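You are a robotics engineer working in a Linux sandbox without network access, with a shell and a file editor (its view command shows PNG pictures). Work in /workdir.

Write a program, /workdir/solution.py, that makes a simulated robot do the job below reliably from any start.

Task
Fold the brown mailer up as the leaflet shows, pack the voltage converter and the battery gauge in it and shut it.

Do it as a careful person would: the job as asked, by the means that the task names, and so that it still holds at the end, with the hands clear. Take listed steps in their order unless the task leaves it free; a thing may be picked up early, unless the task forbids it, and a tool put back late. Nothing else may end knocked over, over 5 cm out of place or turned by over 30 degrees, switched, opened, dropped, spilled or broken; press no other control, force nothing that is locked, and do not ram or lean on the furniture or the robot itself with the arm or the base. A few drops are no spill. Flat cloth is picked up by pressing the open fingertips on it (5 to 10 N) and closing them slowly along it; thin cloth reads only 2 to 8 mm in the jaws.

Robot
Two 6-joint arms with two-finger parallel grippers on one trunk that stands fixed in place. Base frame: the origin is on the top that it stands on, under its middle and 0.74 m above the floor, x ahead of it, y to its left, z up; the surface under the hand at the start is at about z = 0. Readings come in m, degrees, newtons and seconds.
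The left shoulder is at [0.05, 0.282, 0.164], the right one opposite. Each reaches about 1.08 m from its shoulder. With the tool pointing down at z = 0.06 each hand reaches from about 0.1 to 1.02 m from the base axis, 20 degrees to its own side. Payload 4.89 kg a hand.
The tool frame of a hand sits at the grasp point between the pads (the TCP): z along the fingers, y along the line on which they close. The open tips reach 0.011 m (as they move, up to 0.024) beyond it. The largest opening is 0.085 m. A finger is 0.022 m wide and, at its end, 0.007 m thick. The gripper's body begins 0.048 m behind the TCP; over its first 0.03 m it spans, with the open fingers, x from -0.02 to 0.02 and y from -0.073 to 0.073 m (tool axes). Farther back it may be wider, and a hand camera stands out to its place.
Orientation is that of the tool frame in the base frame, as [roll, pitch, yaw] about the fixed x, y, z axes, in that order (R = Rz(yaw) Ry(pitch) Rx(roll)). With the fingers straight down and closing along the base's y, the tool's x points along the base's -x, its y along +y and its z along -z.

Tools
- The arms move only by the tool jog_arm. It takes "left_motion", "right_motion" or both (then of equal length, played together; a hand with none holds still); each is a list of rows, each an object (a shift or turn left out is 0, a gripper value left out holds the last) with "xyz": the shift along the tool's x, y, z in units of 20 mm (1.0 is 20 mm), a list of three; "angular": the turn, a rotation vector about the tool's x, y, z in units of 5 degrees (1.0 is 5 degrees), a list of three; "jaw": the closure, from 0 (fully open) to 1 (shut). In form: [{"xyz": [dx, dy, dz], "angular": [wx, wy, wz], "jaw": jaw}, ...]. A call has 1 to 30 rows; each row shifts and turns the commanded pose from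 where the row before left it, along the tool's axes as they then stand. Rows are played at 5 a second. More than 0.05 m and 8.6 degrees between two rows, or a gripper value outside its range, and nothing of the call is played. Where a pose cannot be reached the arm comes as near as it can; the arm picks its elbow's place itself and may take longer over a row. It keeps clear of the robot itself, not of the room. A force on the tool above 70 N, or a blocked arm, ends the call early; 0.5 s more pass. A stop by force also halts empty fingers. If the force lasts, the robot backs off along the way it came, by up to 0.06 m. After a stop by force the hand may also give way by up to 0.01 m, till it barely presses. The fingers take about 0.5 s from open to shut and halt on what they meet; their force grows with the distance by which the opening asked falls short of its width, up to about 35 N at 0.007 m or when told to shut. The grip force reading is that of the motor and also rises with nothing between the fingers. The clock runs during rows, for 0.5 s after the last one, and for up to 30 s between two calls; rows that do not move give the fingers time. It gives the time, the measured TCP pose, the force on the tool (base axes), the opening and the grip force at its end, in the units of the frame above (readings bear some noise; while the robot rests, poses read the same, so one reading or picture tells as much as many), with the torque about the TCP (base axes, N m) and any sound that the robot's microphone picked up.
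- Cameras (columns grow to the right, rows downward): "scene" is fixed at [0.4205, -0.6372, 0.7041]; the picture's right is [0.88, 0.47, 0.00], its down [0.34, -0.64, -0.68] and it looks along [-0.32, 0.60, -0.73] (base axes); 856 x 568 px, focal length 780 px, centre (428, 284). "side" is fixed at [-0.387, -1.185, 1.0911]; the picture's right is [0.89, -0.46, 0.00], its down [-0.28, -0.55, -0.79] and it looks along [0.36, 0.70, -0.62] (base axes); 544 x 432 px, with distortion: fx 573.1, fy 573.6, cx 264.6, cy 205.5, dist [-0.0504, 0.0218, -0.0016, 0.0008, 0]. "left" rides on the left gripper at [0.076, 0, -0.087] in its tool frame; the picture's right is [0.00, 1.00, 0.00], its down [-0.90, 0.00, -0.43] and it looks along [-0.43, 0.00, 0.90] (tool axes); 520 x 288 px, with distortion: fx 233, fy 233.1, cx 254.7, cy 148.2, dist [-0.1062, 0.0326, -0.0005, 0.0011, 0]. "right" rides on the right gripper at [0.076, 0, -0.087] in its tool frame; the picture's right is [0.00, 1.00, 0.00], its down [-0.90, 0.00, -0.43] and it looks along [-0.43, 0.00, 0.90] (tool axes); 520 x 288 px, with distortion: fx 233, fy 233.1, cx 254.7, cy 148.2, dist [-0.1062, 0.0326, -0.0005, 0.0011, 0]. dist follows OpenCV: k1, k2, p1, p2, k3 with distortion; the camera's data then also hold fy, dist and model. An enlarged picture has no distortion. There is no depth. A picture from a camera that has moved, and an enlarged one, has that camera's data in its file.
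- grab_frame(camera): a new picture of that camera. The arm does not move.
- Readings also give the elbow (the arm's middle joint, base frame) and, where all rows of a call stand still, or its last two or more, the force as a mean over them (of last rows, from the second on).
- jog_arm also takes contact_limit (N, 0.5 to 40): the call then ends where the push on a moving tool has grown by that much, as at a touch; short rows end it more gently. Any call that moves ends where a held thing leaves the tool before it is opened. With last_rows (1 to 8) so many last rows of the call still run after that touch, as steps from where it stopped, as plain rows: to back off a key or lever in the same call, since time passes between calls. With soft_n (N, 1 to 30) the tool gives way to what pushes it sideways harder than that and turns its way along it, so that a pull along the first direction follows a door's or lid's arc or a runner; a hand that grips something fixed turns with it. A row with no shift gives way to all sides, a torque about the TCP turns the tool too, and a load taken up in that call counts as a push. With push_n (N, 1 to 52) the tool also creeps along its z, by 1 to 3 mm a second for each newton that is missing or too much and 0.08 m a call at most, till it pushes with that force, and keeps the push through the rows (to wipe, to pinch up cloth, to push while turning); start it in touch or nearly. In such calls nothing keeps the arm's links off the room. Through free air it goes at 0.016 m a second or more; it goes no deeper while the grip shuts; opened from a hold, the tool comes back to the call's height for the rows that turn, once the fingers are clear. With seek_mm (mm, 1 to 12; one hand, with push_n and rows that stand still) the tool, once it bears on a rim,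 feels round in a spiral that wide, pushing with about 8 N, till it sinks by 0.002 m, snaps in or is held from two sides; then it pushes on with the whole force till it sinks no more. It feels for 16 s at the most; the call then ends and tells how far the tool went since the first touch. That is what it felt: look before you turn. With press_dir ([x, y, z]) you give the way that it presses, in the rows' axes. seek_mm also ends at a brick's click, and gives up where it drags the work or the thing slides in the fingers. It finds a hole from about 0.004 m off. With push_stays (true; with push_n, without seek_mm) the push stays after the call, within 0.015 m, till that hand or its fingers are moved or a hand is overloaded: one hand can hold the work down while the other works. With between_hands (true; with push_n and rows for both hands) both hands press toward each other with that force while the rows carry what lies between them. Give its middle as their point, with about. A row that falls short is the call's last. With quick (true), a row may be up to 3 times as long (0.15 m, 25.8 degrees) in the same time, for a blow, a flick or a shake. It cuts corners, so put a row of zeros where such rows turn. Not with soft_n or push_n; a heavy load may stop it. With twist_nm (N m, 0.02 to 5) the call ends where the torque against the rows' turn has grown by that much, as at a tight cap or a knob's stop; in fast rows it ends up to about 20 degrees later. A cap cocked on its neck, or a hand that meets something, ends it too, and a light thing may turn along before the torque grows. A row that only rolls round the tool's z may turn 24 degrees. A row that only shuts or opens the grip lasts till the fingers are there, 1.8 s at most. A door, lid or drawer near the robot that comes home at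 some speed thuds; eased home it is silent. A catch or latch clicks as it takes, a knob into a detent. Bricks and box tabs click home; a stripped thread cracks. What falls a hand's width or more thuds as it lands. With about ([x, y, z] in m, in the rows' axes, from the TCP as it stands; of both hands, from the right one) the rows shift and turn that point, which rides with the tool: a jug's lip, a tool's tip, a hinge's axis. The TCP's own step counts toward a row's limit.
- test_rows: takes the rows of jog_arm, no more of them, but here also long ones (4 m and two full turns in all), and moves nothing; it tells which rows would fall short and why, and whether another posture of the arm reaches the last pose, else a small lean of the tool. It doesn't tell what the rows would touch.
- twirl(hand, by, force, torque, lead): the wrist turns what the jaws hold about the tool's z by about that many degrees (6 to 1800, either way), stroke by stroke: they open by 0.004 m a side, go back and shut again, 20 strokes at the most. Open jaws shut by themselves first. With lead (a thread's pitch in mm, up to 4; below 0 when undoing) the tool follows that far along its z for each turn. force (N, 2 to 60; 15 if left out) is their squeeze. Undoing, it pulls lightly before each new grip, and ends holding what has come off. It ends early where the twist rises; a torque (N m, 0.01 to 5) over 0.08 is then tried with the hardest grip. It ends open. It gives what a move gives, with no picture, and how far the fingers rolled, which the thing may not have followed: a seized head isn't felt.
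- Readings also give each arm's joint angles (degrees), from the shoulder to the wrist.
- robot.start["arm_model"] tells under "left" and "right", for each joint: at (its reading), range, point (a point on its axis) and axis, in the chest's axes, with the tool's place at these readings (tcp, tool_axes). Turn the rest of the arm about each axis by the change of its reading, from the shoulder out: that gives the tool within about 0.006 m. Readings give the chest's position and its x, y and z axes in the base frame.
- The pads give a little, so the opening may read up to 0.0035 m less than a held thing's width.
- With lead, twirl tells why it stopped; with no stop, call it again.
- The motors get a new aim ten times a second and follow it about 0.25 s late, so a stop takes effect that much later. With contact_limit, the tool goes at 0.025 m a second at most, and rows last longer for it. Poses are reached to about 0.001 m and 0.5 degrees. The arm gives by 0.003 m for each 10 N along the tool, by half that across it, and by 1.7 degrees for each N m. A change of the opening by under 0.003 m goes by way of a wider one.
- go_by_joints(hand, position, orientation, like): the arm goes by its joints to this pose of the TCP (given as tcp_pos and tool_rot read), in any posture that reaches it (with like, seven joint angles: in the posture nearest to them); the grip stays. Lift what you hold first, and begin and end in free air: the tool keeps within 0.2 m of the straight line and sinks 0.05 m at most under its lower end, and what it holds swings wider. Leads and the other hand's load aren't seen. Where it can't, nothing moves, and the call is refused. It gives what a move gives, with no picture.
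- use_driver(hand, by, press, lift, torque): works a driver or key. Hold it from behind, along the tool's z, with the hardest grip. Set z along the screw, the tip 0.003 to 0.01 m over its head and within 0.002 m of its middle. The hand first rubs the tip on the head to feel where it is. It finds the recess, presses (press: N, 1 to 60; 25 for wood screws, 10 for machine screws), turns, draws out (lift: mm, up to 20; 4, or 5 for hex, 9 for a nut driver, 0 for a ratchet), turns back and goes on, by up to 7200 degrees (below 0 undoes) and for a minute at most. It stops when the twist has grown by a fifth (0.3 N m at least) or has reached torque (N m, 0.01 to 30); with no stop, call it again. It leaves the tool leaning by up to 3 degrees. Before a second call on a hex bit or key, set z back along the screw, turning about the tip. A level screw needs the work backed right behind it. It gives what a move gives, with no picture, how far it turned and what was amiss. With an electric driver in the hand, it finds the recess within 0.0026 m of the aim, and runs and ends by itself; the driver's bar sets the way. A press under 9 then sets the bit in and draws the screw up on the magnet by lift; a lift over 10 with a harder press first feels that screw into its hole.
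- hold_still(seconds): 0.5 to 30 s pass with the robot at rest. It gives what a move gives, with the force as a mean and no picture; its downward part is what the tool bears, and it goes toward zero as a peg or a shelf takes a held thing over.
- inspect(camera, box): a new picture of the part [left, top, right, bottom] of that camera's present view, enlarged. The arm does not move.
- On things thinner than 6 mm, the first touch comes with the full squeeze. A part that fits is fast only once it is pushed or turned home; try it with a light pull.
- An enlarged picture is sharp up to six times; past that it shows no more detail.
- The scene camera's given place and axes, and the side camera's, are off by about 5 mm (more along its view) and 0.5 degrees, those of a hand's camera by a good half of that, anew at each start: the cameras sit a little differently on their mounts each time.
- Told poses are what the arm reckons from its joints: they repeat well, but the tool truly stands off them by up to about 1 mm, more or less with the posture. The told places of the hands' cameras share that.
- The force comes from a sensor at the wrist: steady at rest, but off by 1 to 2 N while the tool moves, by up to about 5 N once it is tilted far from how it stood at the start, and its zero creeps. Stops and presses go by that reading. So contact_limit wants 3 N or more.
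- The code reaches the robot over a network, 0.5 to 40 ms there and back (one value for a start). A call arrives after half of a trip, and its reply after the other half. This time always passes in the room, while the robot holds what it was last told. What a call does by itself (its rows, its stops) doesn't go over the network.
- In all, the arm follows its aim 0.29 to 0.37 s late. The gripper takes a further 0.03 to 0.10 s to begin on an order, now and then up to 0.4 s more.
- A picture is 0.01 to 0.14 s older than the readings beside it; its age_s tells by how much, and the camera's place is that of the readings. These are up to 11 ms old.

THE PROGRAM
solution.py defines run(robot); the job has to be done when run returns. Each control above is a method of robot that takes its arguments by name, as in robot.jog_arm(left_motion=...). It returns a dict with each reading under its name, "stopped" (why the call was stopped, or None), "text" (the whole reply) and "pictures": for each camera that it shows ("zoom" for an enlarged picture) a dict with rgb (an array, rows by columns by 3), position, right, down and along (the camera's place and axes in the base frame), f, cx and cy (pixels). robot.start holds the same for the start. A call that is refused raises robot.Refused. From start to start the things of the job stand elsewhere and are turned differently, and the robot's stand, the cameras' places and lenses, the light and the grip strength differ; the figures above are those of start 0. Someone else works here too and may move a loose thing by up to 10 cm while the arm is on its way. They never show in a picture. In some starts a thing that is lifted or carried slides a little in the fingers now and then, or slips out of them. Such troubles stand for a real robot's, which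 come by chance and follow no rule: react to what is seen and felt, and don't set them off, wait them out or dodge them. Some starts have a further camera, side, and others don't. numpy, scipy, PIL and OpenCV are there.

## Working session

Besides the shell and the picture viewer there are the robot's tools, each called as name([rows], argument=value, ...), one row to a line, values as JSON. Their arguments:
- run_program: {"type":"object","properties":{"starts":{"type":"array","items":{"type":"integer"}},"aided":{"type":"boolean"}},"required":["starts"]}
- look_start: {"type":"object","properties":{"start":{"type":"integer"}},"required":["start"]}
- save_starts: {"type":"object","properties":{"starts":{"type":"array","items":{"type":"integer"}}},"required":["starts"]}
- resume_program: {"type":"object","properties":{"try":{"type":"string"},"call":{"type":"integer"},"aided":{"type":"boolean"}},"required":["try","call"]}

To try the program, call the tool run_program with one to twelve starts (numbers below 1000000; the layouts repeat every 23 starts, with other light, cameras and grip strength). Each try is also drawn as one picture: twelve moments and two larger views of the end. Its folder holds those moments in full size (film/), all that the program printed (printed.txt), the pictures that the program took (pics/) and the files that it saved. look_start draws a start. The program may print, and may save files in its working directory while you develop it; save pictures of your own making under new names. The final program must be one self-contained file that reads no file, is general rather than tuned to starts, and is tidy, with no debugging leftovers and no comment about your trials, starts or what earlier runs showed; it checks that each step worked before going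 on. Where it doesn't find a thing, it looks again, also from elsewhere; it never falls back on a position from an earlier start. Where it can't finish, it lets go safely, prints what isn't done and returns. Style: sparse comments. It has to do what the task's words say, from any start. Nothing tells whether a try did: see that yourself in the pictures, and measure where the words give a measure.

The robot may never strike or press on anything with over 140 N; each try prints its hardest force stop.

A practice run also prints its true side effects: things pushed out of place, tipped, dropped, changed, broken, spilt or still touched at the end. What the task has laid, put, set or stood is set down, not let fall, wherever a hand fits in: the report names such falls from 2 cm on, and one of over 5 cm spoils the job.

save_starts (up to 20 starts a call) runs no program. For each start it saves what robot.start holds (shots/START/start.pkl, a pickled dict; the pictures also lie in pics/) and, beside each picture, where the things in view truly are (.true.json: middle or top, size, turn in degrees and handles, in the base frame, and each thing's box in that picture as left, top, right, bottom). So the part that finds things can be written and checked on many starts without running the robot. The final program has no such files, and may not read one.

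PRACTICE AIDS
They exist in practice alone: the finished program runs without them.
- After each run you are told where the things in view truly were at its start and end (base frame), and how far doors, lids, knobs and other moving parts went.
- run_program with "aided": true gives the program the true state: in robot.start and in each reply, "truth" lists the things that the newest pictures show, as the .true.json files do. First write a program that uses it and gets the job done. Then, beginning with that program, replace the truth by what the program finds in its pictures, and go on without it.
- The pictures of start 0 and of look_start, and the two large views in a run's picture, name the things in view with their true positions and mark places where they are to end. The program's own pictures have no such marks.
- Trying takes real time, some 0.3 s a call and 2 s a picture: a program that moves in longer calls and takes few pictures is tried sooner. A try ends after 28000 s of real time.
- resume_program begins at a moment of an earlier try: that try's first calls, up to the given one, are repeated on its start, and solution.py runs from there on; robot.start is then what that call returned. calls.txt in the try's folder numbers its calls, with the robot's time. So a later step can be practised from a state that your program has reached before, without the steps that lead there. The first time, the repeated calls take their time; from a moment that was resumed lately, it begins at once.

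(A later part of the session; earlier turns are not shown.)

```bash
cd /workdir; cat src/20_rig.py src/45_plan.py; cat src/dev.py e.py lg.sh tt.sh
```

```text
# ---- the arms

NARROW, TRIES = 0.005, 2500  # the least room on a route, and how many random poses are tried to find one


def around_shoulder(hand, path, bulge):
    """Bends a straight path into an arc about the arm's first axis."""
    axis = vec(0.06, 0.42 * SIDE[hand], 0)
    t = np.linspace(0, 1, len(path))
    (x0, y0, _), (x1, y1, _) = path[0][0] - axis, path[-1][0] - axis
    radius = np.interp(t, (0, 1), np.hypot((x0, x1), (y0, y1))) + bulge * np.sin(np.pi * t)
    angle = np.interp(t, (0, 1), np.arctan2((y0, y1), (x0, x1)))
    return [(axis + vec(r * np.cos(a), r * np.sin(a), p[2]), R, jaw) for r, a, (p, R, jaw) in zip(radius, angle, path)]


def random_route(ends, rooms, free, tries):
    """Two trees of poses grow from the ends toward random poses, and toward each other, till they meet."""
    def mark(pose):
        return np.append(pose[0], 0.06 * pose[1])

    def grow(side, target):
        branch = trees[side][np.linalg.norm(marks[side] - mark(target), axis=1).argmin()]
        steps = between(branch[-1], target, 0.04, 18)
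        pose = (*steps[0][:2], branch[-1][2] if len(steps) > 1 else target[2])
        if not free([branch[-1], pose], NARROW if len(branch) > 1 else min(NARROW, rooms[side])):
            return None
        trees[side].append(branch + [pose])
        marks[side].append(mark(pose))
        return len(steps) - 1

    trees, marks, chance = [[[pose]] for pose in ends], [[mark(pose)] for pose in ends], np.random.default_rng(0)
    for side in np.arange(tries) % 2:
        p, R, jaw = ends[side]
        axes = upright(turn(Z, chance.normal(0, 90)) @ R[:, 0], chance.uniform(0, 40), turn(Z, chance.uniform(0, 360)) @ X)
        left = grow(side, (p + chance.uniform((-0.25, -0.25, 0), 0.25), axes, jaw)) is not None
        while left:
            left = grow(1 - side, trees[side][-1][-1])
            if left == 0:
                way, path = trees[0][-1] + trees[1][-1][::-1], [0]
                while path[-1] < len(way) - 1:
                    path.append(next((k for k in range(len(way) - 1, path[-1] + 1, -1) if free([way[path[-1]], way[k]], NARROW)), path[-1] + 1))
                return [way[k] for k in path]
    return None


class Rig:
    """Keeps the commanded poses and turns paths of poses into rows."""

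    def __init__(self, robot):
        self.robot, self.reading, self.clicks = robot, robot.start, 0
        self.aim = {h: (*self.measured(h), jaw_for(robot.start[h + '_opening'])) for h in SIDE}

    def measured(self, hand):
        return vec(*self.reading[hand + '_tcp_pos']), Rotation.from_euler('xyz', self.reading[hand + '_tool_rot'], True).as_matrix()

    def force(self, hand):
        return vec(*self.reading[hand + '_force'])

    def opening(self, hand):
        return self.reading[hand + '_opening']

    def rows(self, hand, path):
        rows, (p, R, _) = [], self.aim[hand]
        for q, S, jaw in path:
            rows.append({'xyz': (R.T @ (q - p) / 0.02).tolist(), 'angular': (np.degrees(rotvec(R.T @ S)) / 5).tolist(),
                         'jaw': float(np.clip(jaw, 0, 1))})
            p, R = q, S
        return rows

    def play(self, paths, carrying=False, **options):
        """Plays a path for one hand or both; False if that was stopped on the way."""
        count = max(map(len, paths.values()))
        paths = {h: list(path) + [path[-1]] * (count - len(path)) for h, path in paths.items()}
        first = 0
        while first < count:
            part = {h: path[first:first + 30] for h, path in paths.items()}
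            self.reading = self.robot.jog_arm(**{h + '_motion': self.rows(h, path) for h, path in part.items()}, **options)
            self.aim.update({h: path[-1] for h, path in part.items()})
            self.clicks += 'click' in self.reading['text']
            stop = self.reading['stopped']
            if not stop and 'out of reach' in self.reading['text']:
                if any(np.linalg.norm(self.measured(h)[0] - self.aim[h][0]) > 0.008 for h in part):
                    raise Cramped('a hand cannot reach its place')
            if not stop:
                first += 30
                continue
            row = re.search(r'row (\d+)', stop)
            done = min(count - 1, first + (int(row[1]) - 1 if row else 0))
            self.aim = {h: (*self.measured(h), paths[h][done][2] if h in paths else self.aim[h][2]) for h in SIDE}
            if carrying or 'left the tool' not in stop:
                return False
            # Card that was only brushed by both pads counts as let go, too.
            first = done + 1
            rest = {h: through([self.aim[h], path[min(first, count - 1)]], step=0.01) + path[first + 1:] for h, path in paths.items()}
            return self.play(rest, **options)
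        return True

    def go(self, hand, *poses, step=0.04, swing=8.0, **options):
        return self.play({hand: through([self.aim[hand], *poses], step=step, swing=swing)}, **options)

    def move(self, hand, *poses, **options):
        if not self.go(hand, *poses, **options):
            raise Trouble(f"the {hand} hand was stopped: {self.reading['stopped']}")

    def grip(self, hand, jaw, rows=2):
        self.play({hand: [(*self.aim[hand][:2], jaw)] * rows})

    def touch(self, hand, shift, force=4.0, step=0.002):
        """Moves till the tool meets something; True if it did."""
        return not self.go(hand, shifted(self.aim[hand], shift), step=step, contact_limit=force)

    def press(self, hand, force):
        """Bears down with this force till the hand is next moved."""
        pose = self.aim[hand]
        self.play({hand: [pose] * 6}, push_n=force, push_stays=True, press_dir=(pose[1].T @ -Z).tolist())
        self.resync(hand)

    def wait(self, seconds):
        self.reading = self.robot.hold_still(seconds=seconds)

    def bodies(self, hand):
        return bulk(hand, [self.aim[hand]])

    def route(self, hand, goal, hard, load=None, tries=TRIES, start=None, bodies=None):
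        """A path to the goal that keeps clear of everything, or None; narrow ones are taken in short steps."""
        ends, bodies = (start or self.aim[hand], goal), self.bodies(OTHER[hand]) if bodies is None else bodies

        def free(path, need):
            return clearance(hand, path[:1] + through(path, step=0.012, swing=4), hard, bodies, load, need) >= need

        def raised(pose, height, along_tool):
            return shifted(pose, max(0, height - pose[0][2]) * (pose[1][:, 2] / min(-0.7, pose[1][2, 2]) if along_tool else Z))

        rooms = [clearance(hand, [pose], hard, bodies, load) - 0.002 for pose in ends]
        for margin, height in itertools.product((0.02, 0.01, NARROW), (0, 0.06, 0.11, 0.16, 0.22, 0.3)):
            exits = [[p for p in (raised(pose, height, False), raised(pose, height, True)) if free([pose, p], min(margin, room))][:1]
                     for pose, room in zip(ends, rooms)]
            for a, b, bulge, extra in itertools.product(*exits, (None, 0, -0.05, 0.08), (0, 360)):
                middle = [a] + between(a, b, 0.03, 7, extra)
                middle = middle if bulge is None else around_shoulder(hand, middle, bulge)
                if free(middle, margin):
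                    return through([ends[0]] + middle + [goal], step=0.04 if margin > NARROW else 0.012)
        path = random_route(ends, rooms, free, tries)
        return path and through(path, step=0.012, swing=4)

    def travel(self, hand, goal, hard, load=None):
        path = self.route(hand, goal, hard, load)
        if path is None:
            raise Cramped(f'the {hand} hand finds no free way')
        if not self.play({hand: path + [goal]}, carrying=load is not None):
            raise Trouble(f"the {hand} hand was stopped on its way: {self.reading['stopped']}")
        self.resync(hand)
        if np.linalg.norm(self.aim[hand][0] - goal[0]) > 0.0015:
            self.move(hand, goal)
            self.resync(hand)

    def resync(self, hand):
        """In free air the hand stands where it is aimed."""
        self.aim[hand] = (*self.measured(hand), self.aim[hand][2])


# ---- planning: which hand works where, and where the mailer has to lie for it

GOOD, FAIR = 0.012, 0.003  # room that is sought, and room that will do
ROUND = 400  # places that are tried in one round of the search
GIVE = vec(0, 0, 0, 0.009)  # card yields, so a hand may come that much nearer to it
WALL = ('outer', 'top', 'inner')
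REST = {hand: (vec(0.46, 0.47 * s, 0.38), upright(-X), 0.0) for hand, s in SIDE.items()}
PARKED = {hand: bulk(hand, [pose]) for hand, pose in REST.items()}
SHOULDERS = np.array([(0.06 + 0.158 * cos(a), s * (0.42 + 0.158 * sin(a)), 0.164, 0.06) for s in (1, -1) for a in range(-134, -60, 10)])
STAND = np.vstack([POST, ARM_FEET, SHOULDERS, *(all_balls(hand, [pose]) for hand, pose in REST.items())])


def placed(balls, source, target):
    return np.column_stack([source.local(balls[:, :3]) @ target.R.T + target.centre, balls[:, 3]])


class Step:
    """The ways, in order of liking, to do a part of some work with the leading or the helping hand."""

    def __init__(self, leading, paths, card, moved=NOTHING):
        self.leading, self.paths = leading, list(paths)
        self.tall = np.vstack([card[card[:, 2] > 0.1] - GIVE / 2, moved[moved[:, 2] > 0.2]])
        self.rooms = [gap(hand_balls(sampled(path))[:, PADS:], card - GIVE) for path in self.paths]

    def ways(self, leader, source, place, room, space, enough):
        """(room, path, the balls that the arm sweeps) of each way that has enough room with the mailer at a place."""
        hand, hard = leader if self.leading else OTHER[leader], np.vstack([room, placed(self.tall, source, place)])
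        for path, inherent in zip(self.paths, self.rooms):
            if inherent >= enough:
                poses = [carried(pose, source, place) for pose in sampled(path)]
                free = min(inherent, clearance(hand, poses, hard, PARKED[OTHER[hand]], enough=enough))
                if free >= enough and len(space):
                    free = min(free, gap(arm_balls(hand, poses)[0], space))
                if free >= enough:
                    yield free, path, bulk(hand, sampled(poses, 6))


class Work:
    """Steps of both hands; space is where the card moves, bearing what needs the table under it, apart two sets of balls
    (one of the mailer, one fixed) that must not meet."""

    def __init__(self, mailer, end, steps, space=NOTHING, bearing=(), apart=(NOTHING, NOTHING), hands=tuple(SIDE)):
        self.mailer, self.end, self.steps, self.space, self.apart, self.hands = mailer, end, steps, space, apart, hands
        self.bearing = np.array([(*point, 0) for point in (*(mailer.at(*corner * (0.66, 0.42, 0)) for corner in PANELS['floor'][3]), *bearing)])
        self.most = min(max(step.rooms) for step in steps)

    def choose(self, hand, place, room, bench, enough, cap):
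        """The least room and a path for each step, with the mailer at this place; None if there is less than enough."""
        space = placed(self.space, self.mailer, place)
        limit = min(cap, gap(space, np.vstack([room, POST, ARM_FEET])), gap(placed(self.apart[0], self.mailer, place), self.apart[1]))
        if limit < enough or not bench.holds(placed(self.bearing, self.mailer, place), 0.012):
            return None
        ways, best = [], None
        for step in self.steps:
            ways.append(list(step.ways(hand, self.mailer, place, room, space[space[:, 2] > 0.09], enough)))
            if not ways[-1]:
                return None
        for least, first, bodies in ways[0]:
            least, paths = min(least, limit), [first]
            for others in ways[1:]:
                most, chosen = enough - 0.001, None
                for free, path, balls in others:
                    if least >= enough and most < cap and free > most + 0.001:
                        free = min(free, gap(balls, bodies))
                        most, chosen = (free, path) if free > most + 0.001 else (most, chosen)
                least, paths = min(least, most), paths + [chosen]
            if least >= enough:
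                best, enough = (least, paths), least + 0.001
        return best


def moving(mailer, panel, angles):
    """The balls of the card that rises off the table as a crease takes these angles."""
    balls = np.vstack([mailer.folded({panel: angle}).balls() for angle in angles])
    return balls[balls[:, 2] > 0.008]


def swaying(mailer):
    """The card with its back wall at either end of the range in which it stands."""
    return np.vstack([mailer.folded({'back': angle}).balls() for angle in (86, 93)])


def tipped(back):
    """With its back wall only a little up, the mailer rests on its lid."""
    return {'back': back, 'floor': -back}


def holding(mailer, end, leans=(25, 15, 8, 0), tilt=0):
    """The helping hand pinches the front wall, sets it upright and may tilt the mailer about its own end."""
    paths, pivot, card = [], mailer.at(end * HINGE_U, 0, 0), mailer.balls(without=['front'])
    for path in front_grips(mailer, end, leans):
        erect = swung(path[-1], mailer.at(0, -HINGE_V, CARD / 2), mailer.u, mailer.folds['front'] - 89)
        paths.append(path + [erect, swung(erect, pivot, end * mailer.v, tilt)])
    tilted = np.column_stack([(card[:, :3] - pivot) @ turn(end * mailer.v, tilt).T + pivot, card[:, 3]])
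    return Step(False, paths, card, tilted)


def pry_works(mailer):
    """The wall is pried up in line with the hand that holds the floor down, else the blank would turn about that hand."""
    swing, card = moving(mailer, 'front', (25, 50)), mailer.balls(without=['front'])
    for u in (0.03, -0.03, 0.06, -0.06):
        spots = [mailer.at(u, v, CARD) for v in (0.02, 0)]
        yield Work(mailer, 0, [Step(False, press_paths(spots, mailer.v), card), Step(True, pry_paths(mailer, u), card)], swing, spots)


def front_works(mailer):
    swing, card = moving(mailer, 'front', (30, 60, 90, 135)), mailer.balls(without=['front'])
    for end in (1, -1):
        spots = [mailer.at(end * u, 0.02, CARD) for u in (-0.03, 0.03, 0.065)]
        steps = Step(False, press_paths(spots, mailer.v), np.vstack([card, swing])), Step(True, front_paths(mailer, end), card)
        yield Work(mailer, end, steps, swing)


def crease_works(mailer):
    pivot, angles = mailer.at(0, HINGE_V, CARD / 2), np.arange(5, 56, 5) + mailer.folds['floor']
    tilted = np.vstack([mailer.folded(tipped(a)).balls() for a in (20, 40, 55)])
    for end in (1, -1):
        swings = [path + [swung(path[-1], pivot, -mailer.u, max(0, a)) for a in angles] for path in front_grips(mailer, end, (0, 15, 28))]
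        spots = [mailer.at(-end * u, 0.09, CARD) for u in (0.07, 0.04)]
        steps = Step(True, swings, mailer.balls(without=['front'])), Step(False, press_paths(spots, -end * mailer.u), tilted)
        yield Work(mailer, end, steps, tilted[tilted[:, 2] > 0.008], spots)


def back_works(mailer):
    height, mailer = 0.03 - 0.07 * sin(mailer.folds['floor']), mailer.folded({'floor': 0})
< truncated lines 289-371 >
...bench.holds(turn(Z, yaw) @ balance + x * X, 0.028):
            rooms[k, i] = -1
    rooms = np.pad(rooms, 1, constant_values=-1)
    start = len(yaws) // 2 + 1, abs(xs - mailer.centre[0]).argmin() + 1, abs(ys - mailer.centre[1]).argmin() + 1
    moves = [(move, np.linalg.norm(move)) for move in itertools.product((-1, 0, 1), repeat=3) if any(move)]
    queue, came = [(0, start, None)], {}
    while queue:
        cost, cell, before = heapq.heappop(queue)
        if cell not in came:
            came[cell] = before
            for (k, i, j), length in moves:
                near = cell[0] + k, cell[1] + i, cell[2] + j
                # Card that starts against something may only move away from it.
                if near not in came and rooms[near] > max(-0.5, min(0.004, max(rooms[cell] - 0.001, rooms[start] - 0.002))):
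                    heapq.heappush(queue, (cost + length * (1 + 300 * max(0, GOOD - rooms[near])), near, cell))
    goals = [cell for cell in came if cell != start and rooms[cell] > min(0.007, rooms[start] - 0.001)]
    rounds = len(goals) // ROUND + 1
    for cell in itertools.chain(*(goals[first::rounds] for first in range(min(rounds, 8)))):
        way = []
        while cell:
            way.append(mailer.moved(xs[cell[1] - 1], ys[cell[2] - 1], yaws[cell[0] - 1]))
            cell = came[cell]
        yield way[::-1]


def slide_path(way, room, hops=3):
    """The first stretch of a way that one grip can do, if new grips can do the rest: (place, hand, path) or None."""
    mailer, best = way[0], (1, None, None)
    card = mailer.balls(without=['front', 'floor']) - GIVE
    card = card[card[:, 2] > 0.008]

    def free(hand, grip, place):
        poses = [carried(pose, mailer, place) for pose in grip[:2]]
        return (clearance(hand, poses, room, PARKED[OTHER[hand]], enough=0.006) >= 0.006
                and gap(all_balls(hand, poses), placed(card, mailer, place)) > GOOD)

    for grip, hand in itertools.product(sliding_grips(mailer), SIDE):
        count = next((n for n, place in enumerate(way) if not free(hand, grip, place)), len(way))
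        best = max(best, (count, hand, grip), key=lambda b: b[0])
        if count == len(way):
            break
    count, hand, grip = best
    if grip and (count == len(way) or hops > 1 and slide_path(way[count - 1:], room, hops - 1)):
        return way[count - 1], hand, grip + [carried(grip[-1], mailer, place) for place in way[1:count]]
    return None


def find_place(works, mailer, room, bench, enough, shunned):
    """A slide toward the nearest place with good room for one of the works, else toward the best; or None."""
    best = None
    for count, way in enumerate(ways_from(mailer, bench, room)):
        if best and count >= ROUND and enough > 0.007:
            break
        found = not any(way[-1].near(other, 0.03, 20) for other in shunned) and best_work(works, way[-1], room, bench, enough, GOOD)
        slide = found and slide_path(way, room)
        if slide:
            best, enough = slide, found[0] + 0.001
            if found[0] >= min(GOOD, found[1].most) - 0.001:
                break
    return best


# ======== dev only
import time, pickle
QUIET = True
np.set_printoptions(precision=4, suppress=True, linewidth=160)
def tname(n):
    w = n[13:].split()
    s = {'left': -1, 'right': 1}.get(w[0])
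    rest = ' '.join(w[1:] if s else w)
    key = {'front wall': 'front', 'back wall': 'back', 'lid': 'lid', 'tuck flap': 'flap', 'outer wall': 'outer', 'wall top': 'top', 'inner wall': 'inner', 'lid wing': 'wing'}.get(rest, rest)
    return (key, s) if s else key
def short(k): return k if isinstance(k, str) else ''.join(w[0] for w in k[0].split()) + '+-'[k[1] < 0]
class Spy:
    """robot proxy that keeps the newest truth"""
    def __init__(s, robot):
        s._r = robot; s.start = robot.start; s.Refused = robot.Refused; s.truth = robot.start.get('truth', []); s.folds = {}; s.n = 0; s.box = None
        s._take(robot.start)
    def _take(s, r):
        if r.get('truth'):
            s.truth = r['truth']
            for t in s.truth:
                if t['name'] == 'brown mailer': s.box = t
                elif 'now' in t and t['name'].startswith('brown mailer'): s.folds[tname(t['name'])] = t['now']
    def __getattr__(s, name):
        def f(**kw):
            r = getattr(s._r, name)(**kw); s.n += 1; s._take(r)
            if r.get('stopped') and not (kw.get('contact_limit', 99) < 10 and 'changed by' in r['stopped']): print('   [%d] stop: %s' % (s.n, r['stopped'][11:75]))
            if name != 'grab_frame' and s.box:
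                m = s.mailer()
                with open('trace.txt', 'a') as o:
                    print(s.n, '%.0f' % r['time'], name[0], ' '.join('%s=%s' % (k[:9], v if not isinstance(v, list) else len(v)) for k, v in kw.items() if k != 'press_dir').replace('left_moti', 'L').replace('right_mot', 'R'), 'STOP' * bool(r.get('stopped')),
                          *['| %s %s o%.1f F%s' % (h[0], (m.local(vec(*r[h + '_tcp_pos'])) * 1000).round(1).tolist(), r[h + '_opening'] * 1000, (vec(*r[h + '_force']) @ m.R).round(1).tolist()) for h in SIDE if r[h + '_tcp_pos'][2] < .33],
                          '| box', *s.box['centre'], s.box['yaw'], s.box['tilt'], ' '.join('%s=%.0f' % (short(k), v) for k, v in s.folds.items() if abs(v) > 1.5), file=o)
            if name == 'jog_arm':
                extra = [l for l in r['text'].split('\n') if not l.startswith(('time', 'left_', 'right_', 'chest', 'left joints', 'right joints', 'stopped'))]
                extra = [l for l in extra if not l.startswith('stopped') and 'the commanded pose' not in l and 'stops so far' not in l]
                if extra: print('   [%d]' % s.n, str(extra)[:200])
                if 'leant' in r['text'] or 'out of reach' in r['text']:
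                    for h in SIDE: print('    ', h, r[h + '_tcp_pos'], r[h + '_tool_rot'], 'elbow', r[h + '_elbow'])
            return r
        return f
    def mailer(s):
        t = s.box['tilt'] if 3 < s.folds.get('back', 0) < 65 and s.box['tilt'] > 2 else 0
        return Mailer(*(vec(*s.box['centre']) - turn(Z, s.box['yaw'])[:, 1] * HINGE_V * (1 - cos(t)))[:2], s.box['yaw'], {**s.folds, 'floor': -t})
    def thing(s, name): return next((t for t in s.truth if t['name'] == name), None)
def tell(rig, tag, *cams):
    s = rig.robot
    for c in cams: s.grab_frame(camera=c)
    m = s.mailer()
    print('[%d] t=%.0f %s' % (s.n, rig.reading['time'], tag), s.box['centre'], s.box['yaw'], 'tilt', s.box['tilt'], ' '.join('%s=%.0f' % (short(k), v) for k, v in s.folds.items() if abs(v) > 1.5 and not (isinstance(k, tuple) and k[0] != 'wing' and abs(v - 90) < 7 and QUIET)),
          '|', *['%s F%s' % (h[0], (rig.force(h) @ m.R).round(1)) for h in SIDE])
    return m


def why(hand, path, hard, bodies=NOTHING):
    up, lo, slack = arm_balls(hand, path); own = hand_balls(path)
    apart = np.linalg.norm(own[:, PADS:, None, :3] - up[:, None, :, :3], axis=3) - own[:, PADS:, None, 3] - up[:, None, :, 3]
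    x, y, z, r = np.hstack([own[:, PADS:], lo, up]).T
    t = {'reach': slack, 'self': apart.min(), 'table': (z - r).min() + .01, 'behind': (x - r).min() + ELBOW_ROOM[0], 'beside': ELBOW_ROOM[1] - (abs(y) + r).max()}
    for n, p in (('hand', own), ('lower', lo), ('upper', up)):
        for k, b in (('post', POST), ('room', hard), ('other', bodies)): t[n + '-' + k] = gap(p, b)
    n = min(t, key=t.get); return '%s %.0f' % (n, t[n] * 1000)
def explain(works, room, place=None):
    for w in works:
        for h in w.hands:
            pl = place or w.mailer; out = []
            for st in w.steps:
                who = h if st.leading else OTHER[h]; hard = np.vstack([room, placed(st.tall, w.mailer, pl)])
                P = [[carried(p, w.mailer, pl) for p in sampled(path)] for path in st.paths]
                k = int(np.argmax([min(r, clearance(who, p, hard)) for r, p in zip(st.rooms, P)]))
                out.append('%s#%d card %.0f %s' % (who[0], k, st.rooms[k] * 1000, why(who, P[k], hard)))
            print('  end', w.end, 'space %.0f' % (1000 * gap(placed(w.space, w.mailer, pl), np.vstack([room, POST]))), ' ; '.join(out))
import sys, traceback
LIMIT = 2
_run = run
def fs(folds, ref=None, tol=0):
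    return ' '.join('%s=%.0f' % (short(k), v) for k, v in folds.items() if (abs(v - ref[k]) > tol if ref else abs(v) > 1.5))
class Dev(Job):
    n = 0; troubles = 0
    def log(s, *a): print('[%d] t=%.0f' % (s.robot.n, s.rig.reading['time']), *a, flush=True)
    def truth(s): return s.robot.mailer() if s.robot.box else None
    def err(s, m):
        t = s.truth()
        return (*(t.local(m.centre)[:2] * 1000), wrap(m.yaw - t.yaw)) if t else (0, 0, 0)
    def dump(s, tag, views, prior, **more):
        t = s.truth(); s.n += 1
        pickle.dump(dict(tag=tag, views=[(v.name, {**v.picture, 'rgb': cv2.imencode('.png', v.rgb)[1]}, v.aims) for v in views], mounts={k: v.copy() for k, v in s.mounts.items()},
                         prior=prior and (*prior.centre[:2], prior.yaw, prior.folds), truth=t and (*t.centre[:2], t.yaw, t.folds), wood=s.bench and s.bench.wood, **more), open('d%02d_%s.pkl' % (s.n, tag), 'wb'))
    def snap(s, hand):
        v = Job.snap(s, hand); v.aims = dict(s.rig.aim); s.recent = (getattr(s, 'recent', []) + [v])[-8:]; return v
    def survey(s):
        Job.survey(s); b = s.bench
        s.dump('survey', s.recent, s.mailer, bench=dict(wood=b.wood, depth=b.depth, leaflet=b.leaflet), tray=b.tray and (b.tray.centre, b.tray.yaw, b.tray.length, b.tray.width), things=[(t.centre, t.yaw, t.length, t.width) for t in s.things.values()])
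        s.log('survey err %.1f %.1f %.1f' % s.err(s.mailer), 'agree %.2f' % agreement(s.recent, s.mailer), 'leaf', np.round(b.leaflet, 2), b.depth, 'things', len(s.things))
    def locate(s, scans=(), views=None):
        prior = s.mailer
        try: views = Job.locate(s, scans, views)
        except Trouble as e:
            s.log('LOCATE FAILED'); s.dump('locate', s.recent, prior, scans=scans); raise
        s.dump('locate', views, prior, scans=scans)
        t = s.truth(); m = s.mailer
        if not t: s.log('  seen', m.centre[:2], '%.0f' % m.yaw, 'agree %.2f' % agreement(views, m), fs(m.folds, prior.folds, 2)); return views
        e = s.err(m); bad = max(map(abs, e)) > 3; T = {k: v for k, v in t.folds.items() if isinstance(k, str) or k[0] not in WALL or k[1] in s.open_ends() or k[0] == 'outer'}
        s.log('  seen err %.1f %.1f %.1f' % e, 'BAD' * bool(bad), 'moved %.0f %.0f %.0f' % s.err(prior), 'agree %.2f' % agreement(views, m), '| true', fs(T, prior.folds, 5), '| est', fs({k: m.folds[k] for k in T}, T, 6))
        return views
    def confirm(s, hand):
        prior = s.mailer; n = s.robot.n
        try: Job.confirm(s, hand)
        finally:
            e = s.err(prior)
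            if s.robot.n > n: s.dump('confirm', s.recent[-1:], prior)
            if max(map(abs, e)) > 4: s.log('  confirm: truly off %.1f %.1f %.1f' % e)
    def slide(s, place, hand, path):
        s.log('  slide', hand, place.centre[:2], place.yaw); Job.slide(s, place, hand, path)
    def arrange(s, f):
        t = time.process_time(); w, h, p = Job.arrange(s, f)
        s.log('  plan', h, w.end, 'room %.0f' % (1000 * w.choose(h, s.mailer, s.room(), s.bench, -1, .02)[0]), [[q is k for q in st.paths].index(True) for st, k in zip(w.steps, p)], 'cpu %.0f' % (time.process_time() - t)); return w, h, p
    def note_thing(s, thing, seen, score):
        T = [t for t in s.robot.truth if t['name'] in ('voltage converter', 'battery gauge')]
        s.dump('thing', s.recent[-1:], s.mailer, thing=(thing.centre, thing.yaw, thing.length, thing.width), true=T)
        f = lambda b: b and T and min(((np.linalg.norm(b.centre[:2] - t['centre'][:2]).round(4), ((b.centre[:2] - t['centre'][:2]) @ turn(Z, t['yaw'])[:2, :2] * 1000).round().astype(int).tolist(), round(wrap(b.yaw - t['yaw'], 180))) for t in T))[1:]
        s.log('  thing', f(thing), 'close %.2f' % score, f(seen))
    def take_stock(s):
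        n = s.robot.n
        try: Job.take_stock(s)
        finally:
            if s.robot.n > n:
                s.dump('stock', s.recent, s.mailer); s.log('  stock', [t.centre[:2].round(3).tolist() for t in s.things.values()], [round(u * 1000) for u in s.packed.values()])
    def do(s, name, step, done, scans):
        def logged():
            s.log(name)
            try: step()
            except Trouble as e:
                s.troubles += 1
                if s.troubles > LIMIT: raise RuntimeError(str(e))
                raise
        Job.do(s, name, logged, done, scans)
def run(robot):
    out = sys.stdout; sys.stdout = open('log.txt', 'w')
    robot = Spy(robot); job = Dev(robot)
    try:
        job.survey()
        for step in job.steps(): job.do(*step)
        msg = 'DONE'
    except Exception as e:
        print(' < '.join('%s:%d' % (x.name, x.lineno) for x in traceback.extract_tb(e.__traceback__)[::-1][:5])); msg = 'FAIL %r' % e
    t = job.truth(); job.log(msg, t and fs(t.folds)); sys.stdout = out; print(msg)
#!/bin/bash
# lg.sh run [from] [width]: the lines of a log that tell of something unusual
python3 - "$@" <<'PY'
import sys,re
run=sys.argv[1]; a=int(sys.argv[2]) if len(sys.argv)>2 else 0; w=int(sys.argv[3]) if len(sys.argv)>3 else 130; b=int(sys.argv[4]) if len(sys.argv)>4 else 10**6
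n=0; last=None; out=[]
for l in open('runs/%s/log.txt'%run):
    l=l.rstrip(); m=re.match(r' *\[(\d+)\]',l)
    if m: n=int(m[1])
    if n<a or n>b: continue
    l=re.sub(r",? ?'hardest press[^']*'",'',l); l=re.sub(r' t=\d+','',l); l=re.sub(r' +',' ',l); l=re.sub(r' cpu \d+','',l).strip()
    l=re.sub(r'(t[+-]=(8\d|90|79) i[+-]=(9\d|100))|be[+-]=-[23]\d','',l); l=re.sub(r' +',' ',l)
    l=l.replace('out of reach, approached as far as the arm can','OOR').replace('the force on the tool ','F ')
    if re.search(r'stops so far|confirm agree|^File|Traceback|heard: click|run_path|\] \[\]$|^\^|^raise |changed by as much|held thing left',l): continue
    if re.match(r'\[\d+\] [a-z]*ing[a-z ]*$',l): continue
    m=re.match(r'\[\d+\] seen err (\S+) (\S+) (\S+) moved (\S+) (\S+) (\S+) agree (\S+) \| true(.*)\| est(.*)',l)
    if m and max(abs(float(x)) for x in m.groups()[:3])<2 and max(abs(float(x)) for x in m.groups()[3:6])<8 and float(m[7])>.2 and not m[9].strip(): continue
    if l.startswith('[') and ' slide ' in l: l=l[:l.index(']')+1]+' slide'
    k=re.sub(r'[-\d.]+','',l)
    if k==last and not 'plan' in l: continue
    last=k; out.append(l[:w])
s=''
for l in out:
    l=re.sub(r'^(\[\d+\]) plan (.)\w+ (\S+) room (\S+) \[(.*)\]',lambda m:'%s P %s%s r%s %s'%(m[1],m[2],m[3],m[4],m[5].replace(' ','')),l)
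    s+=(' ; ' if (' P ' in l or l.endswith('slide')) and s else '\n')+l
print(s.strip())
PY
#!/bin/bash
# tt.sh run from to [width]
awk -v a=$2 -v b=$3 '$1>=a && $1<=b' runs/$1/trace.txt | sed -E 's/ be[+-]=-[23][0-9]//g; s/contact_l/cl/; s/seconds=//; s/, /,/g; s/ 0.002 / /; s/\| box/|/' | cut -c1-${4:-230}
```

```bash
cd /workdir; sed -n '/^def back_works/,/^def ways_from/p' src/45_plan.py; ls runs | tail -12 | tr '\n' ' '; ls runs/055* | head -40 | tr '\n' ' '
```

```text
def back_works(mailer):
    height, mailer = 0.03 - 0.07 * sin(mailer.folds['floor']), mailer.folded({'floor': 0})
    swing = moving(mailer, 'back', (mailer.folds['back'], 30, 50, 70, 90, 105, 120, 135, 148))
    lid = ['back', 'lid', 'flap', *itertools.product(('wing', 'back ear'), (1, -1))]
    for end, u in itertools.product((1, -1), (0.15, 0.18)):
        spot = mailer.at(-end * u, 0, CARD)
        steps = Step(True, back_paths(mailer, end), mailer.balls(without=lid)), Step(False, press_paths([spot], -end * mailer.u, height), swing)
        yield Work(mailer, end, steps, swing, [spot], (swaying(mailer), STAND))


def loose_ears(mailer, end):
    return [(name, end) for name in ('back ear', 'front ear') if mailer.folds[name, end] < 75]


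def end_works(mailer, ends):
    for end in ends:
        ears, wall = [('back ear', end), ('front ear', end)], [(name, end) for name in WALL]
        erect, sweeps = mailer.folded({'front': 89, 'back': min(91, mailer.folds['back'])}), []
        for ear in loose_ears(mailer, end):
            sweeps.append(Step(True, sweep_paths(erect, ear, 160 if ear[0] == 'back ear' else 150), erect.balls(without=[ear])))
            erect = erect.folded({ear: 90})
        rolled = erect.folded(dict.fromkeys(wall, 90))
        steps = [holding(mailer, -end, (15, 25, 8, 0), 12 * (mailer.folds['outer', end] < 8)),
                 Step(True, roll_paths(erect, end), erect.balls(without=ears + wall)), *sweeps,
                 Step(True, flap_paths(erect, end, 87.5, [0]), erect.balls(without=['flap'])),
                 Step(True, top_paths(rolled, end, 0.0815, -0.005, (0, 10), (10, 20)), rolled.balls())]
        yield Work(mailer, end, steps, moving(mailer, ('outer', end), (15, 45, 70, 90)), [mailer.at(-end * HINGE_U, 0, 0), mailer.at(end * 0.06, 0, 0)])


def wing_works(mailer, ends):
    for end in ends:
        wing = 'wing', end
        yield Work(mailer, end, [holding(mailer, -end), Step(True, sweep_paths(mailer, wing, 168), mailer.balls(without=[wing]))])


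def flap_works(mailer):
    for end in (1, -1):
        yield Work(mailer, end, [holding(mailer, -end), Step(True, flap_paths(mailer, end, 90, range(0, 81, 5)), mailer.balls(without=['flap']))])


def shut_works(mailer):
    swing = moving(mailer.folded({'flap': 100}), 'lid', (0, 25, 50, 75))
    for end in (1, -1):
        steps = [Step(False, top_paths(mailer, -end, 0.0895, 0, (25, 15), (0, 15, 25)), swing),
                 Step(True, shut_paths(mailer, end), mailer.balls(without=['lid', 'flap', ('wing', 1), ('wing', -1)])),
                 Step(True, square_paths(mailer, end), mailer.folded({'lid': 90, 'flap': 90}).balls())]
        yield Work(mailer, end, steps, bearing=[mailer.at(-end * 0.0895, 0, 0)])


def best_work(works, place, room, bench, enough, cap):
    """(room, work, leading hand, paths) with the most room, or None."""
    best = None
    for work in works:
        for hand in work.hands:
            found = work.choose(hand, place, room, bench, enough, cap)
            if found:
                best, enough = (found[0], work, hand, found[1]), found[0] + 0.001
                if found[0] >= cap:
                    return best
    return best


def room_map(mailer, fixed, xs, ys, yaws):
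    """The room round the card for each turn and place of a grid."""
    cell, card = (xs[1] - xs[0]) / 4, mailer.local((swaying(mailer) if mailer.folds['back'] > 60 else mailer.balls())[:, :3])
    gx, gy, gz = np.arange(xs[0] - 0.3, xs[-1] + 0.3, cell), np.arange(ys[0] - 0.3, ys[-1] + 0.3, cell), np.arange(0, card[:, 2].max() + 0.01, 0.01)
    field = np.full((len(gz), len(gx), len(gy)), AMPLE, 'f4')
    for *middle, radius in fixed:
        i, j, k = [slice(*np.searchsorted(axis, (c - radius - AMPLE, c + radius + AMPLE))) for axis, c in zip((gx, gy, gz), middle)]
        distance = np.sqrt((gx[i, None] - middle[0]) ** 2 + (gy[j] - middle[1]) ** 2 + (gz[k, None, None] - middle[2]) ** 2)
        field[k, i, j] = np.minimum(field[k, i, j], distance - radius - CARD / 2)
    cells = [np.rint((card @ turn(Z, yaw).T + (0.3, 0.3, 0)) / (cell, cell, 0.01)).astype(int) for yaw in yaws]
    return np.array([np.min([field[k, i::4, j::4][:len(xs), :len(ys)] for i, j, k in points], 0) for points in cells])


def ways_from(mailer, bench, room):
053_start4 053_start7 053_start9 054_start3 055_start1 055_start13 055_start14 055_start2 055_start3 055_start5 055_start6 055_start9 runs/055_start1: calls.txt d01_survey.pkl d02_confirm.pkl d03_locate.pkl d04_confirm.pkl d05_locate.pkl d06_confirm.pkl d07_locate.pkl d08_confirm.pkl d09_locate.pkl d10_confirm.pkl d11_locate.pkl d12_confirm.pkl d13_locate.pkl d14_confirm.pkl d15_locate.pkl d16_confirm.pkl d17_locate.pkl d18_confirm.pkl d19_locate.pkl d20_thing.pkl d21_confirm.pkl d22_locate.pkl d23_stock.pkl d24_thing.pkl d25_confirm.pkl d26_locate.pkl d27_stock.pkl d28_confirm.pkl d29_locate.pkl d30_confirm.pkl d31_locate.pkl d32_confirm.pkl d33_locate.pkl d34_confirm.pkl d35_locate.pkl d36_confirm.pkl d37_locate.pkl d38_confirm.pkl 
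```

```bash
cd /workdir; ./tt.sh 055_start1 393 427 260 | sed -E 's/ (ow|t|i|fe|be)[+-]=[0-9]+//g; s/ o[+-]=[0-9]+//g'; echo; ./tt.sh 055_start13 469 492 260| sed -E 's/ (ow|t|i|fe|be)[+-]=[0-9]+//g; s/ o[+-]=[0-9]+//g'
```

```text
393 1186 j R=1  | 0.315 0.046 149.0 0 front=91 back=83 w-=92
394 1194 j R=26  | r [-35.0,-41.4,101.9] o30.4 F[-1.0,-1.0,-0.6] | 0.315 0.046 149.0 0 front=91 back=83 w-=92
395 1195 j R=1  | r [-34.9,-43.3,104.0] o30.4 F[-0.7,-0.4,-0.2] | 0.315 0.046 149.0 0 front=91 back=83 w-=92
397 1199 j R=10 cl=12  | r [-34.8,-47.5,49.3] o30.4 F[-0.5,-1.0,-0.1] | 0.315 0.046 149.0 0 front=91 back=83 w-=92
398 1201 j R=2  | r [-34.6,-49.4,51.3] o2.7 F[0.4,-1.0,4.9] | 0.314 0.044 149.0 1 front=91 back=83 w-=92
399 1202 j R=1  | r [-35.9,-51.9,49.4] o2.7 F[-0.9,0.0,-0.6] | 0.314 0.046 0.003 149.0 2 front=91 back=83 w-=92
400 1207 j L=24  | l [165.7,99.6,105.6] o85.2 F[1.6,-2.2,0.7] | r [-35.8,-51.9,49.5] o2.7 F[-0.6,-0.6,-0.9] | 0.314 0.046 0.003 149.0 2 front=91 back=83 w-=92
401 1212 j L=21  | l [121.8,-0.3,121.1] o84.3 F[23.2,-5.3,17.7] | r [-38.4,-52.2,52.3] o9.5 F[-20.3,5.1,5.2] | 0.328 0.027 0.012 167.0 8 front=90 back=83 w+=74 w-=92
402 1217 h 4  | l [122.2,-2.6,120.2] o84.3 F[20.5,-5.5,14.8] | r [-37.9,-52.6,52.3] o10.0 F[-19.9,4.0,4.6] | 0.329 0.026 0.012 168.0 8 front=90 back=83 w+=76 w-=92
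403 1219 j L=9  | l [150.4,28.8,126.4] o85.2 F[1.4,-2.7,1.3] | r [-34.8,-52.2,51.8] o3.2 F[-2.2,-2.1,4.3] | 0.315 0.046 0.01 149.0 6 front=91 back=91 w+=43 w-=92
404 1221 j R=2  | l [150.8,29.1,126.4] o85.2 F[1.4,-2.2,1.2] | r [-33.6,-51.7,51.7] o29.9 F[-0.7,-1.2,-0.8] | 0.316 0.046 149.0 0 front=91 back=91 w+=43 lid=11 w-=92
405 1222 j R=3  | l [150.8,29.1,126.4] o85.2 F[1.8,-2.0,1.4] | r [-33.6,-52.0,104.3] o29.9 F[-0.1,-0.5,-1.5] | 0.316 0.046 149.0 0 front=91 back=91 w+=43 lid=11 w-=92
406 1230 j L=30  | l [102.6,-166.1,262.5] o85.2 F[2.2,-0.9,0.6] | r [-6.1,-37.5,104.4] o29.9 F[0.0,-1.0,-1.0] | 0.341 0.051 135.0 0 front=91 back=91 w+=43 lid=9 w-=92
407 1236 j L=27  | r [-6.0,-37.4,104.4] o29.9 F[-0.1,-0.8,-1.0] | 0.341 0.051 135.0 0 front=91 back=91 w+=43 lid=9 w-=92
408 1237 j L=1  | r [-6.0,-37.4,104.4] o29.9 F[-0.1,-0.6,-0.7] | 0.341 0.051 135.0 0 front=91 back=91 w+=43 lid=9 w-=92
409 1243 j R=26  | 0.341 0.05 135.0 0 front=91 back=91 w+=43 lid=9 w-=92
410 1244 j R=1  | 0.341 0.05 135.0 0 front=91 back=91 w+=43 lid=9 w-=92
411 1249 j L=19  | l [33.1,-2.0,285.8] o85.2 F[2.3,-1.1,0.8] | 0.341 0.05 135.0 0 front=91 back=91 w+=43 lid=9 w-=92
413 1254 j L=19  | 0.341 0.05 135.0 0 front=91 back=91 w+=43 lid=9 w-=92
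414 1260 j R=30  | r [-19.2,5.3,284.3] o82.8 F[-1.1,-0.6,-0.2] | 0.341 0.05 135.0 0 front=91 back=91 w+=43 lid=9 w-=92
415 1261 j R=1  | r [-20.1,4.1,286.4] o82.8 F[-0.6,-0.5,-0.1] | 0.341 0.05 135.0 0 front=91 back=91 w+=43 lid=9 w-=92
417 1268 j R=30  | 0.341 0.05 135.0 0 front=91 back=91 w+=43 lid=9 w-=92
418 1269 j R=1  | 0.341 0.05 135.0 0 front=91 back=91 w+=43 lid=9 w-=92
419 1277 j L=19  | l [21.0,-15.8,286.7] o85.2 F[2.1,-1.0,0.5] | 0.341 0.05 135.0 0 front=91 back=91 w+=43 lid=9 w-=92
421 1282 j L=19  | 0.341 0.05 135.0 0 front=91 back=91 w+=43 lid=9 w-=92
422 1283 j L=1  | 0.341 0.05 135.0 0 front=91 back=91 w+=43 lid=9 w-=92
423 1290 j R=30  | r [-31.5,-11.4,285.9] o82.8 F[-0.1,-0.4,-0.1] | 0.341 0.05 135.0 0 front=91 back=91 w+=43 lid=9 w-=92
424 1290 j R=1  | r [-30.9,-10.0,286.9] o82.8 F[-0.2,0.1,0.0] | 0.341 0.05 135.0 0 front=91 back=91 w+=43 lid=9 w-=92
426 1297 j R=30  | 0.341 0.05 135.0 0 front=91 back=91 w+=43 lid=9 w-=92
427 1298 j R=1  | 0.341 0.05 135.0 0 front=91 back=91 w+=43 lid=9 w-=92

469 1473 j R=20  | 0.198 -0.043 -44.0 0 w+=90 front=89 back=85
470 1480 j R=24  | r [37.1,-52.6,104.4] o29.6 F[-1.4,-0.1,-0.2] | 0.198 -0.043 -44.0 0 w+=90 front=89 back=85
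471 1481 j R=1  | r [37.3,-55.0,103.3] o29.6 F[-1.7,0.0,0.2] | 0.198 -0.043 -44.0 0 w+=90 front=89 back=85
473 1486 j R=10 cl=12  | r [37.0,-55.5,49.4] o29.6 F[-1.9,0.2,-0.3] | 0.198 -0.043 -44.0 0 w+=90 front=89 back=85
474 1487 j R=2  | r [38.0,-51.8,49.7] o2.7 F[-1.5,0.8,1.1] | 0.196 -0.045 -45.0 0 w+=90 front=90 back=85
475 1488 j R=1  | r [37.6,-51.6,50.0] o2.7 F[-1.3,0.2,1.5] | 0.195 -0.046 0.003 -45.0 1 w+=90 front=90 back=85
476 1493 j L=21  | l [-128.0,98.3,126.9] o0.0 F[1.1,-1.8,0.7] | r [38.3,-52.4,50.0] o2.7 F[-1.4,0.6,0.9] | 0.195 -0.045 -45.0 0 w+=90 front=90 back=85
477 1494 j L=1  | l [-126.7,98.0,128.1] o0.0 F[0.8,-2.2,0.8] | r [38.3,-52.4,50.0] o2.7 F[-2.3,0.4,1.1] | 0.195 -0.045 -45.0 0 w+=90 front=90 back=85
478 1499 j L=21  | l [-65.7,5.9,150.7] o0.0 F[-29.8,-18.0,40.2] | r [39.3,-53.2,56.2] o5.6 F[15.6,14.8,8.8] | 0.212 -0.046 0.023 -53.0 14 w+=90 front=88 back=85 w-=93
479 1503 h 4  | l [-66.0,11.5,138.7] o0.0 F[-19.2,-5.1,14.9] | r [39.4,-52.4,57.2] o6.0 F[19.4,8.0,18.9] | 0.212 -0.048 0.028 -54.0 18 w+=90 front=89 back=85 w-=94
480 1506 j L=9  | l [-113.3,20.5,146.5] o0.0 F[0.5,-1.2,1.1] | r [37.3,-52.4,54.0] o3.2 F[0.8,-3.0,14.2] | 0.197 -0.047 0.023 -45.0 14 w+=90 front=90 back=85 w-=53
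481 1508 j R=2  | l [-117.2,19.2,146.3] o0.0 F[0.4,-1.3,1.2] | r [34.5,-51.2,54.0] o29.9 F[-1.4,-0.0,-0.2] | 0.199 -0.05 -46.0 0 w+=90 front=90 back=82 w-=53
482 1509 j R=3  | l [-117.2,19.2,146.3] o0.0 F[0.4,-0.8,1.2] | r [40.3,-51.6,103.8] o29.9 F[-1.4,0.8,-0.6] | 0.199 -0.05 -46.0 0 w+=90 front=90 back=82 lid=16 flap=33 w-=53
483 1516 j L=25  | r [40.2,-51.3,103.7] o29.9 F[-1.6,0.5,-0.8] | 0.199 -0.05 -46.0 0 w+=90 front=90 back=82 lid=16 flap=33 w-=53
484 1521 j R=23  | 0.199 -0.05 -46.0 0 w+=90 front=90 back=82 lid=16 flap=33 w-=53
485 1526 j L=23  | l [-43.8,-9.8,287.4] o84.8 F[-0.1,0.1,0.6] | 0.199 -0.05 -46.0 0 w+=90 front=90 back=82 lid=16 flap=32 w-=53
487 1532 j L=23  | 0.199 -0.05 -46.0 0 w+=90 front=90 back=82 lid=16 flap=32 w-=53
488 1537 j R=20  | r [10.3,-26.5,285.7] o85.2 F[-1.9,0.0,0.2] | 0.199 -0.05 -46.0 0 w+=90 front=90 back=82 lid=16 flap=32 w-=53
489 1538 j R=1  | r [10.8,-24.4,286.6] o85.2 F[-1.7,0.3,-0.2] | 0.199 -0.05 -46.0 0 w+=90 front=90 back=82 lid=16 flap=32 w-=53
491 1543 j R=20  | 0.199 -0.05 -46.0 0 w+=90 front=90 back=82 lid=16 flap=32 w-=53
492 1543 j R=1  | 0.199 -0.05 -46.0 0 w+=90 front=90 back=82 lid=16 flap=32 w-=53
```

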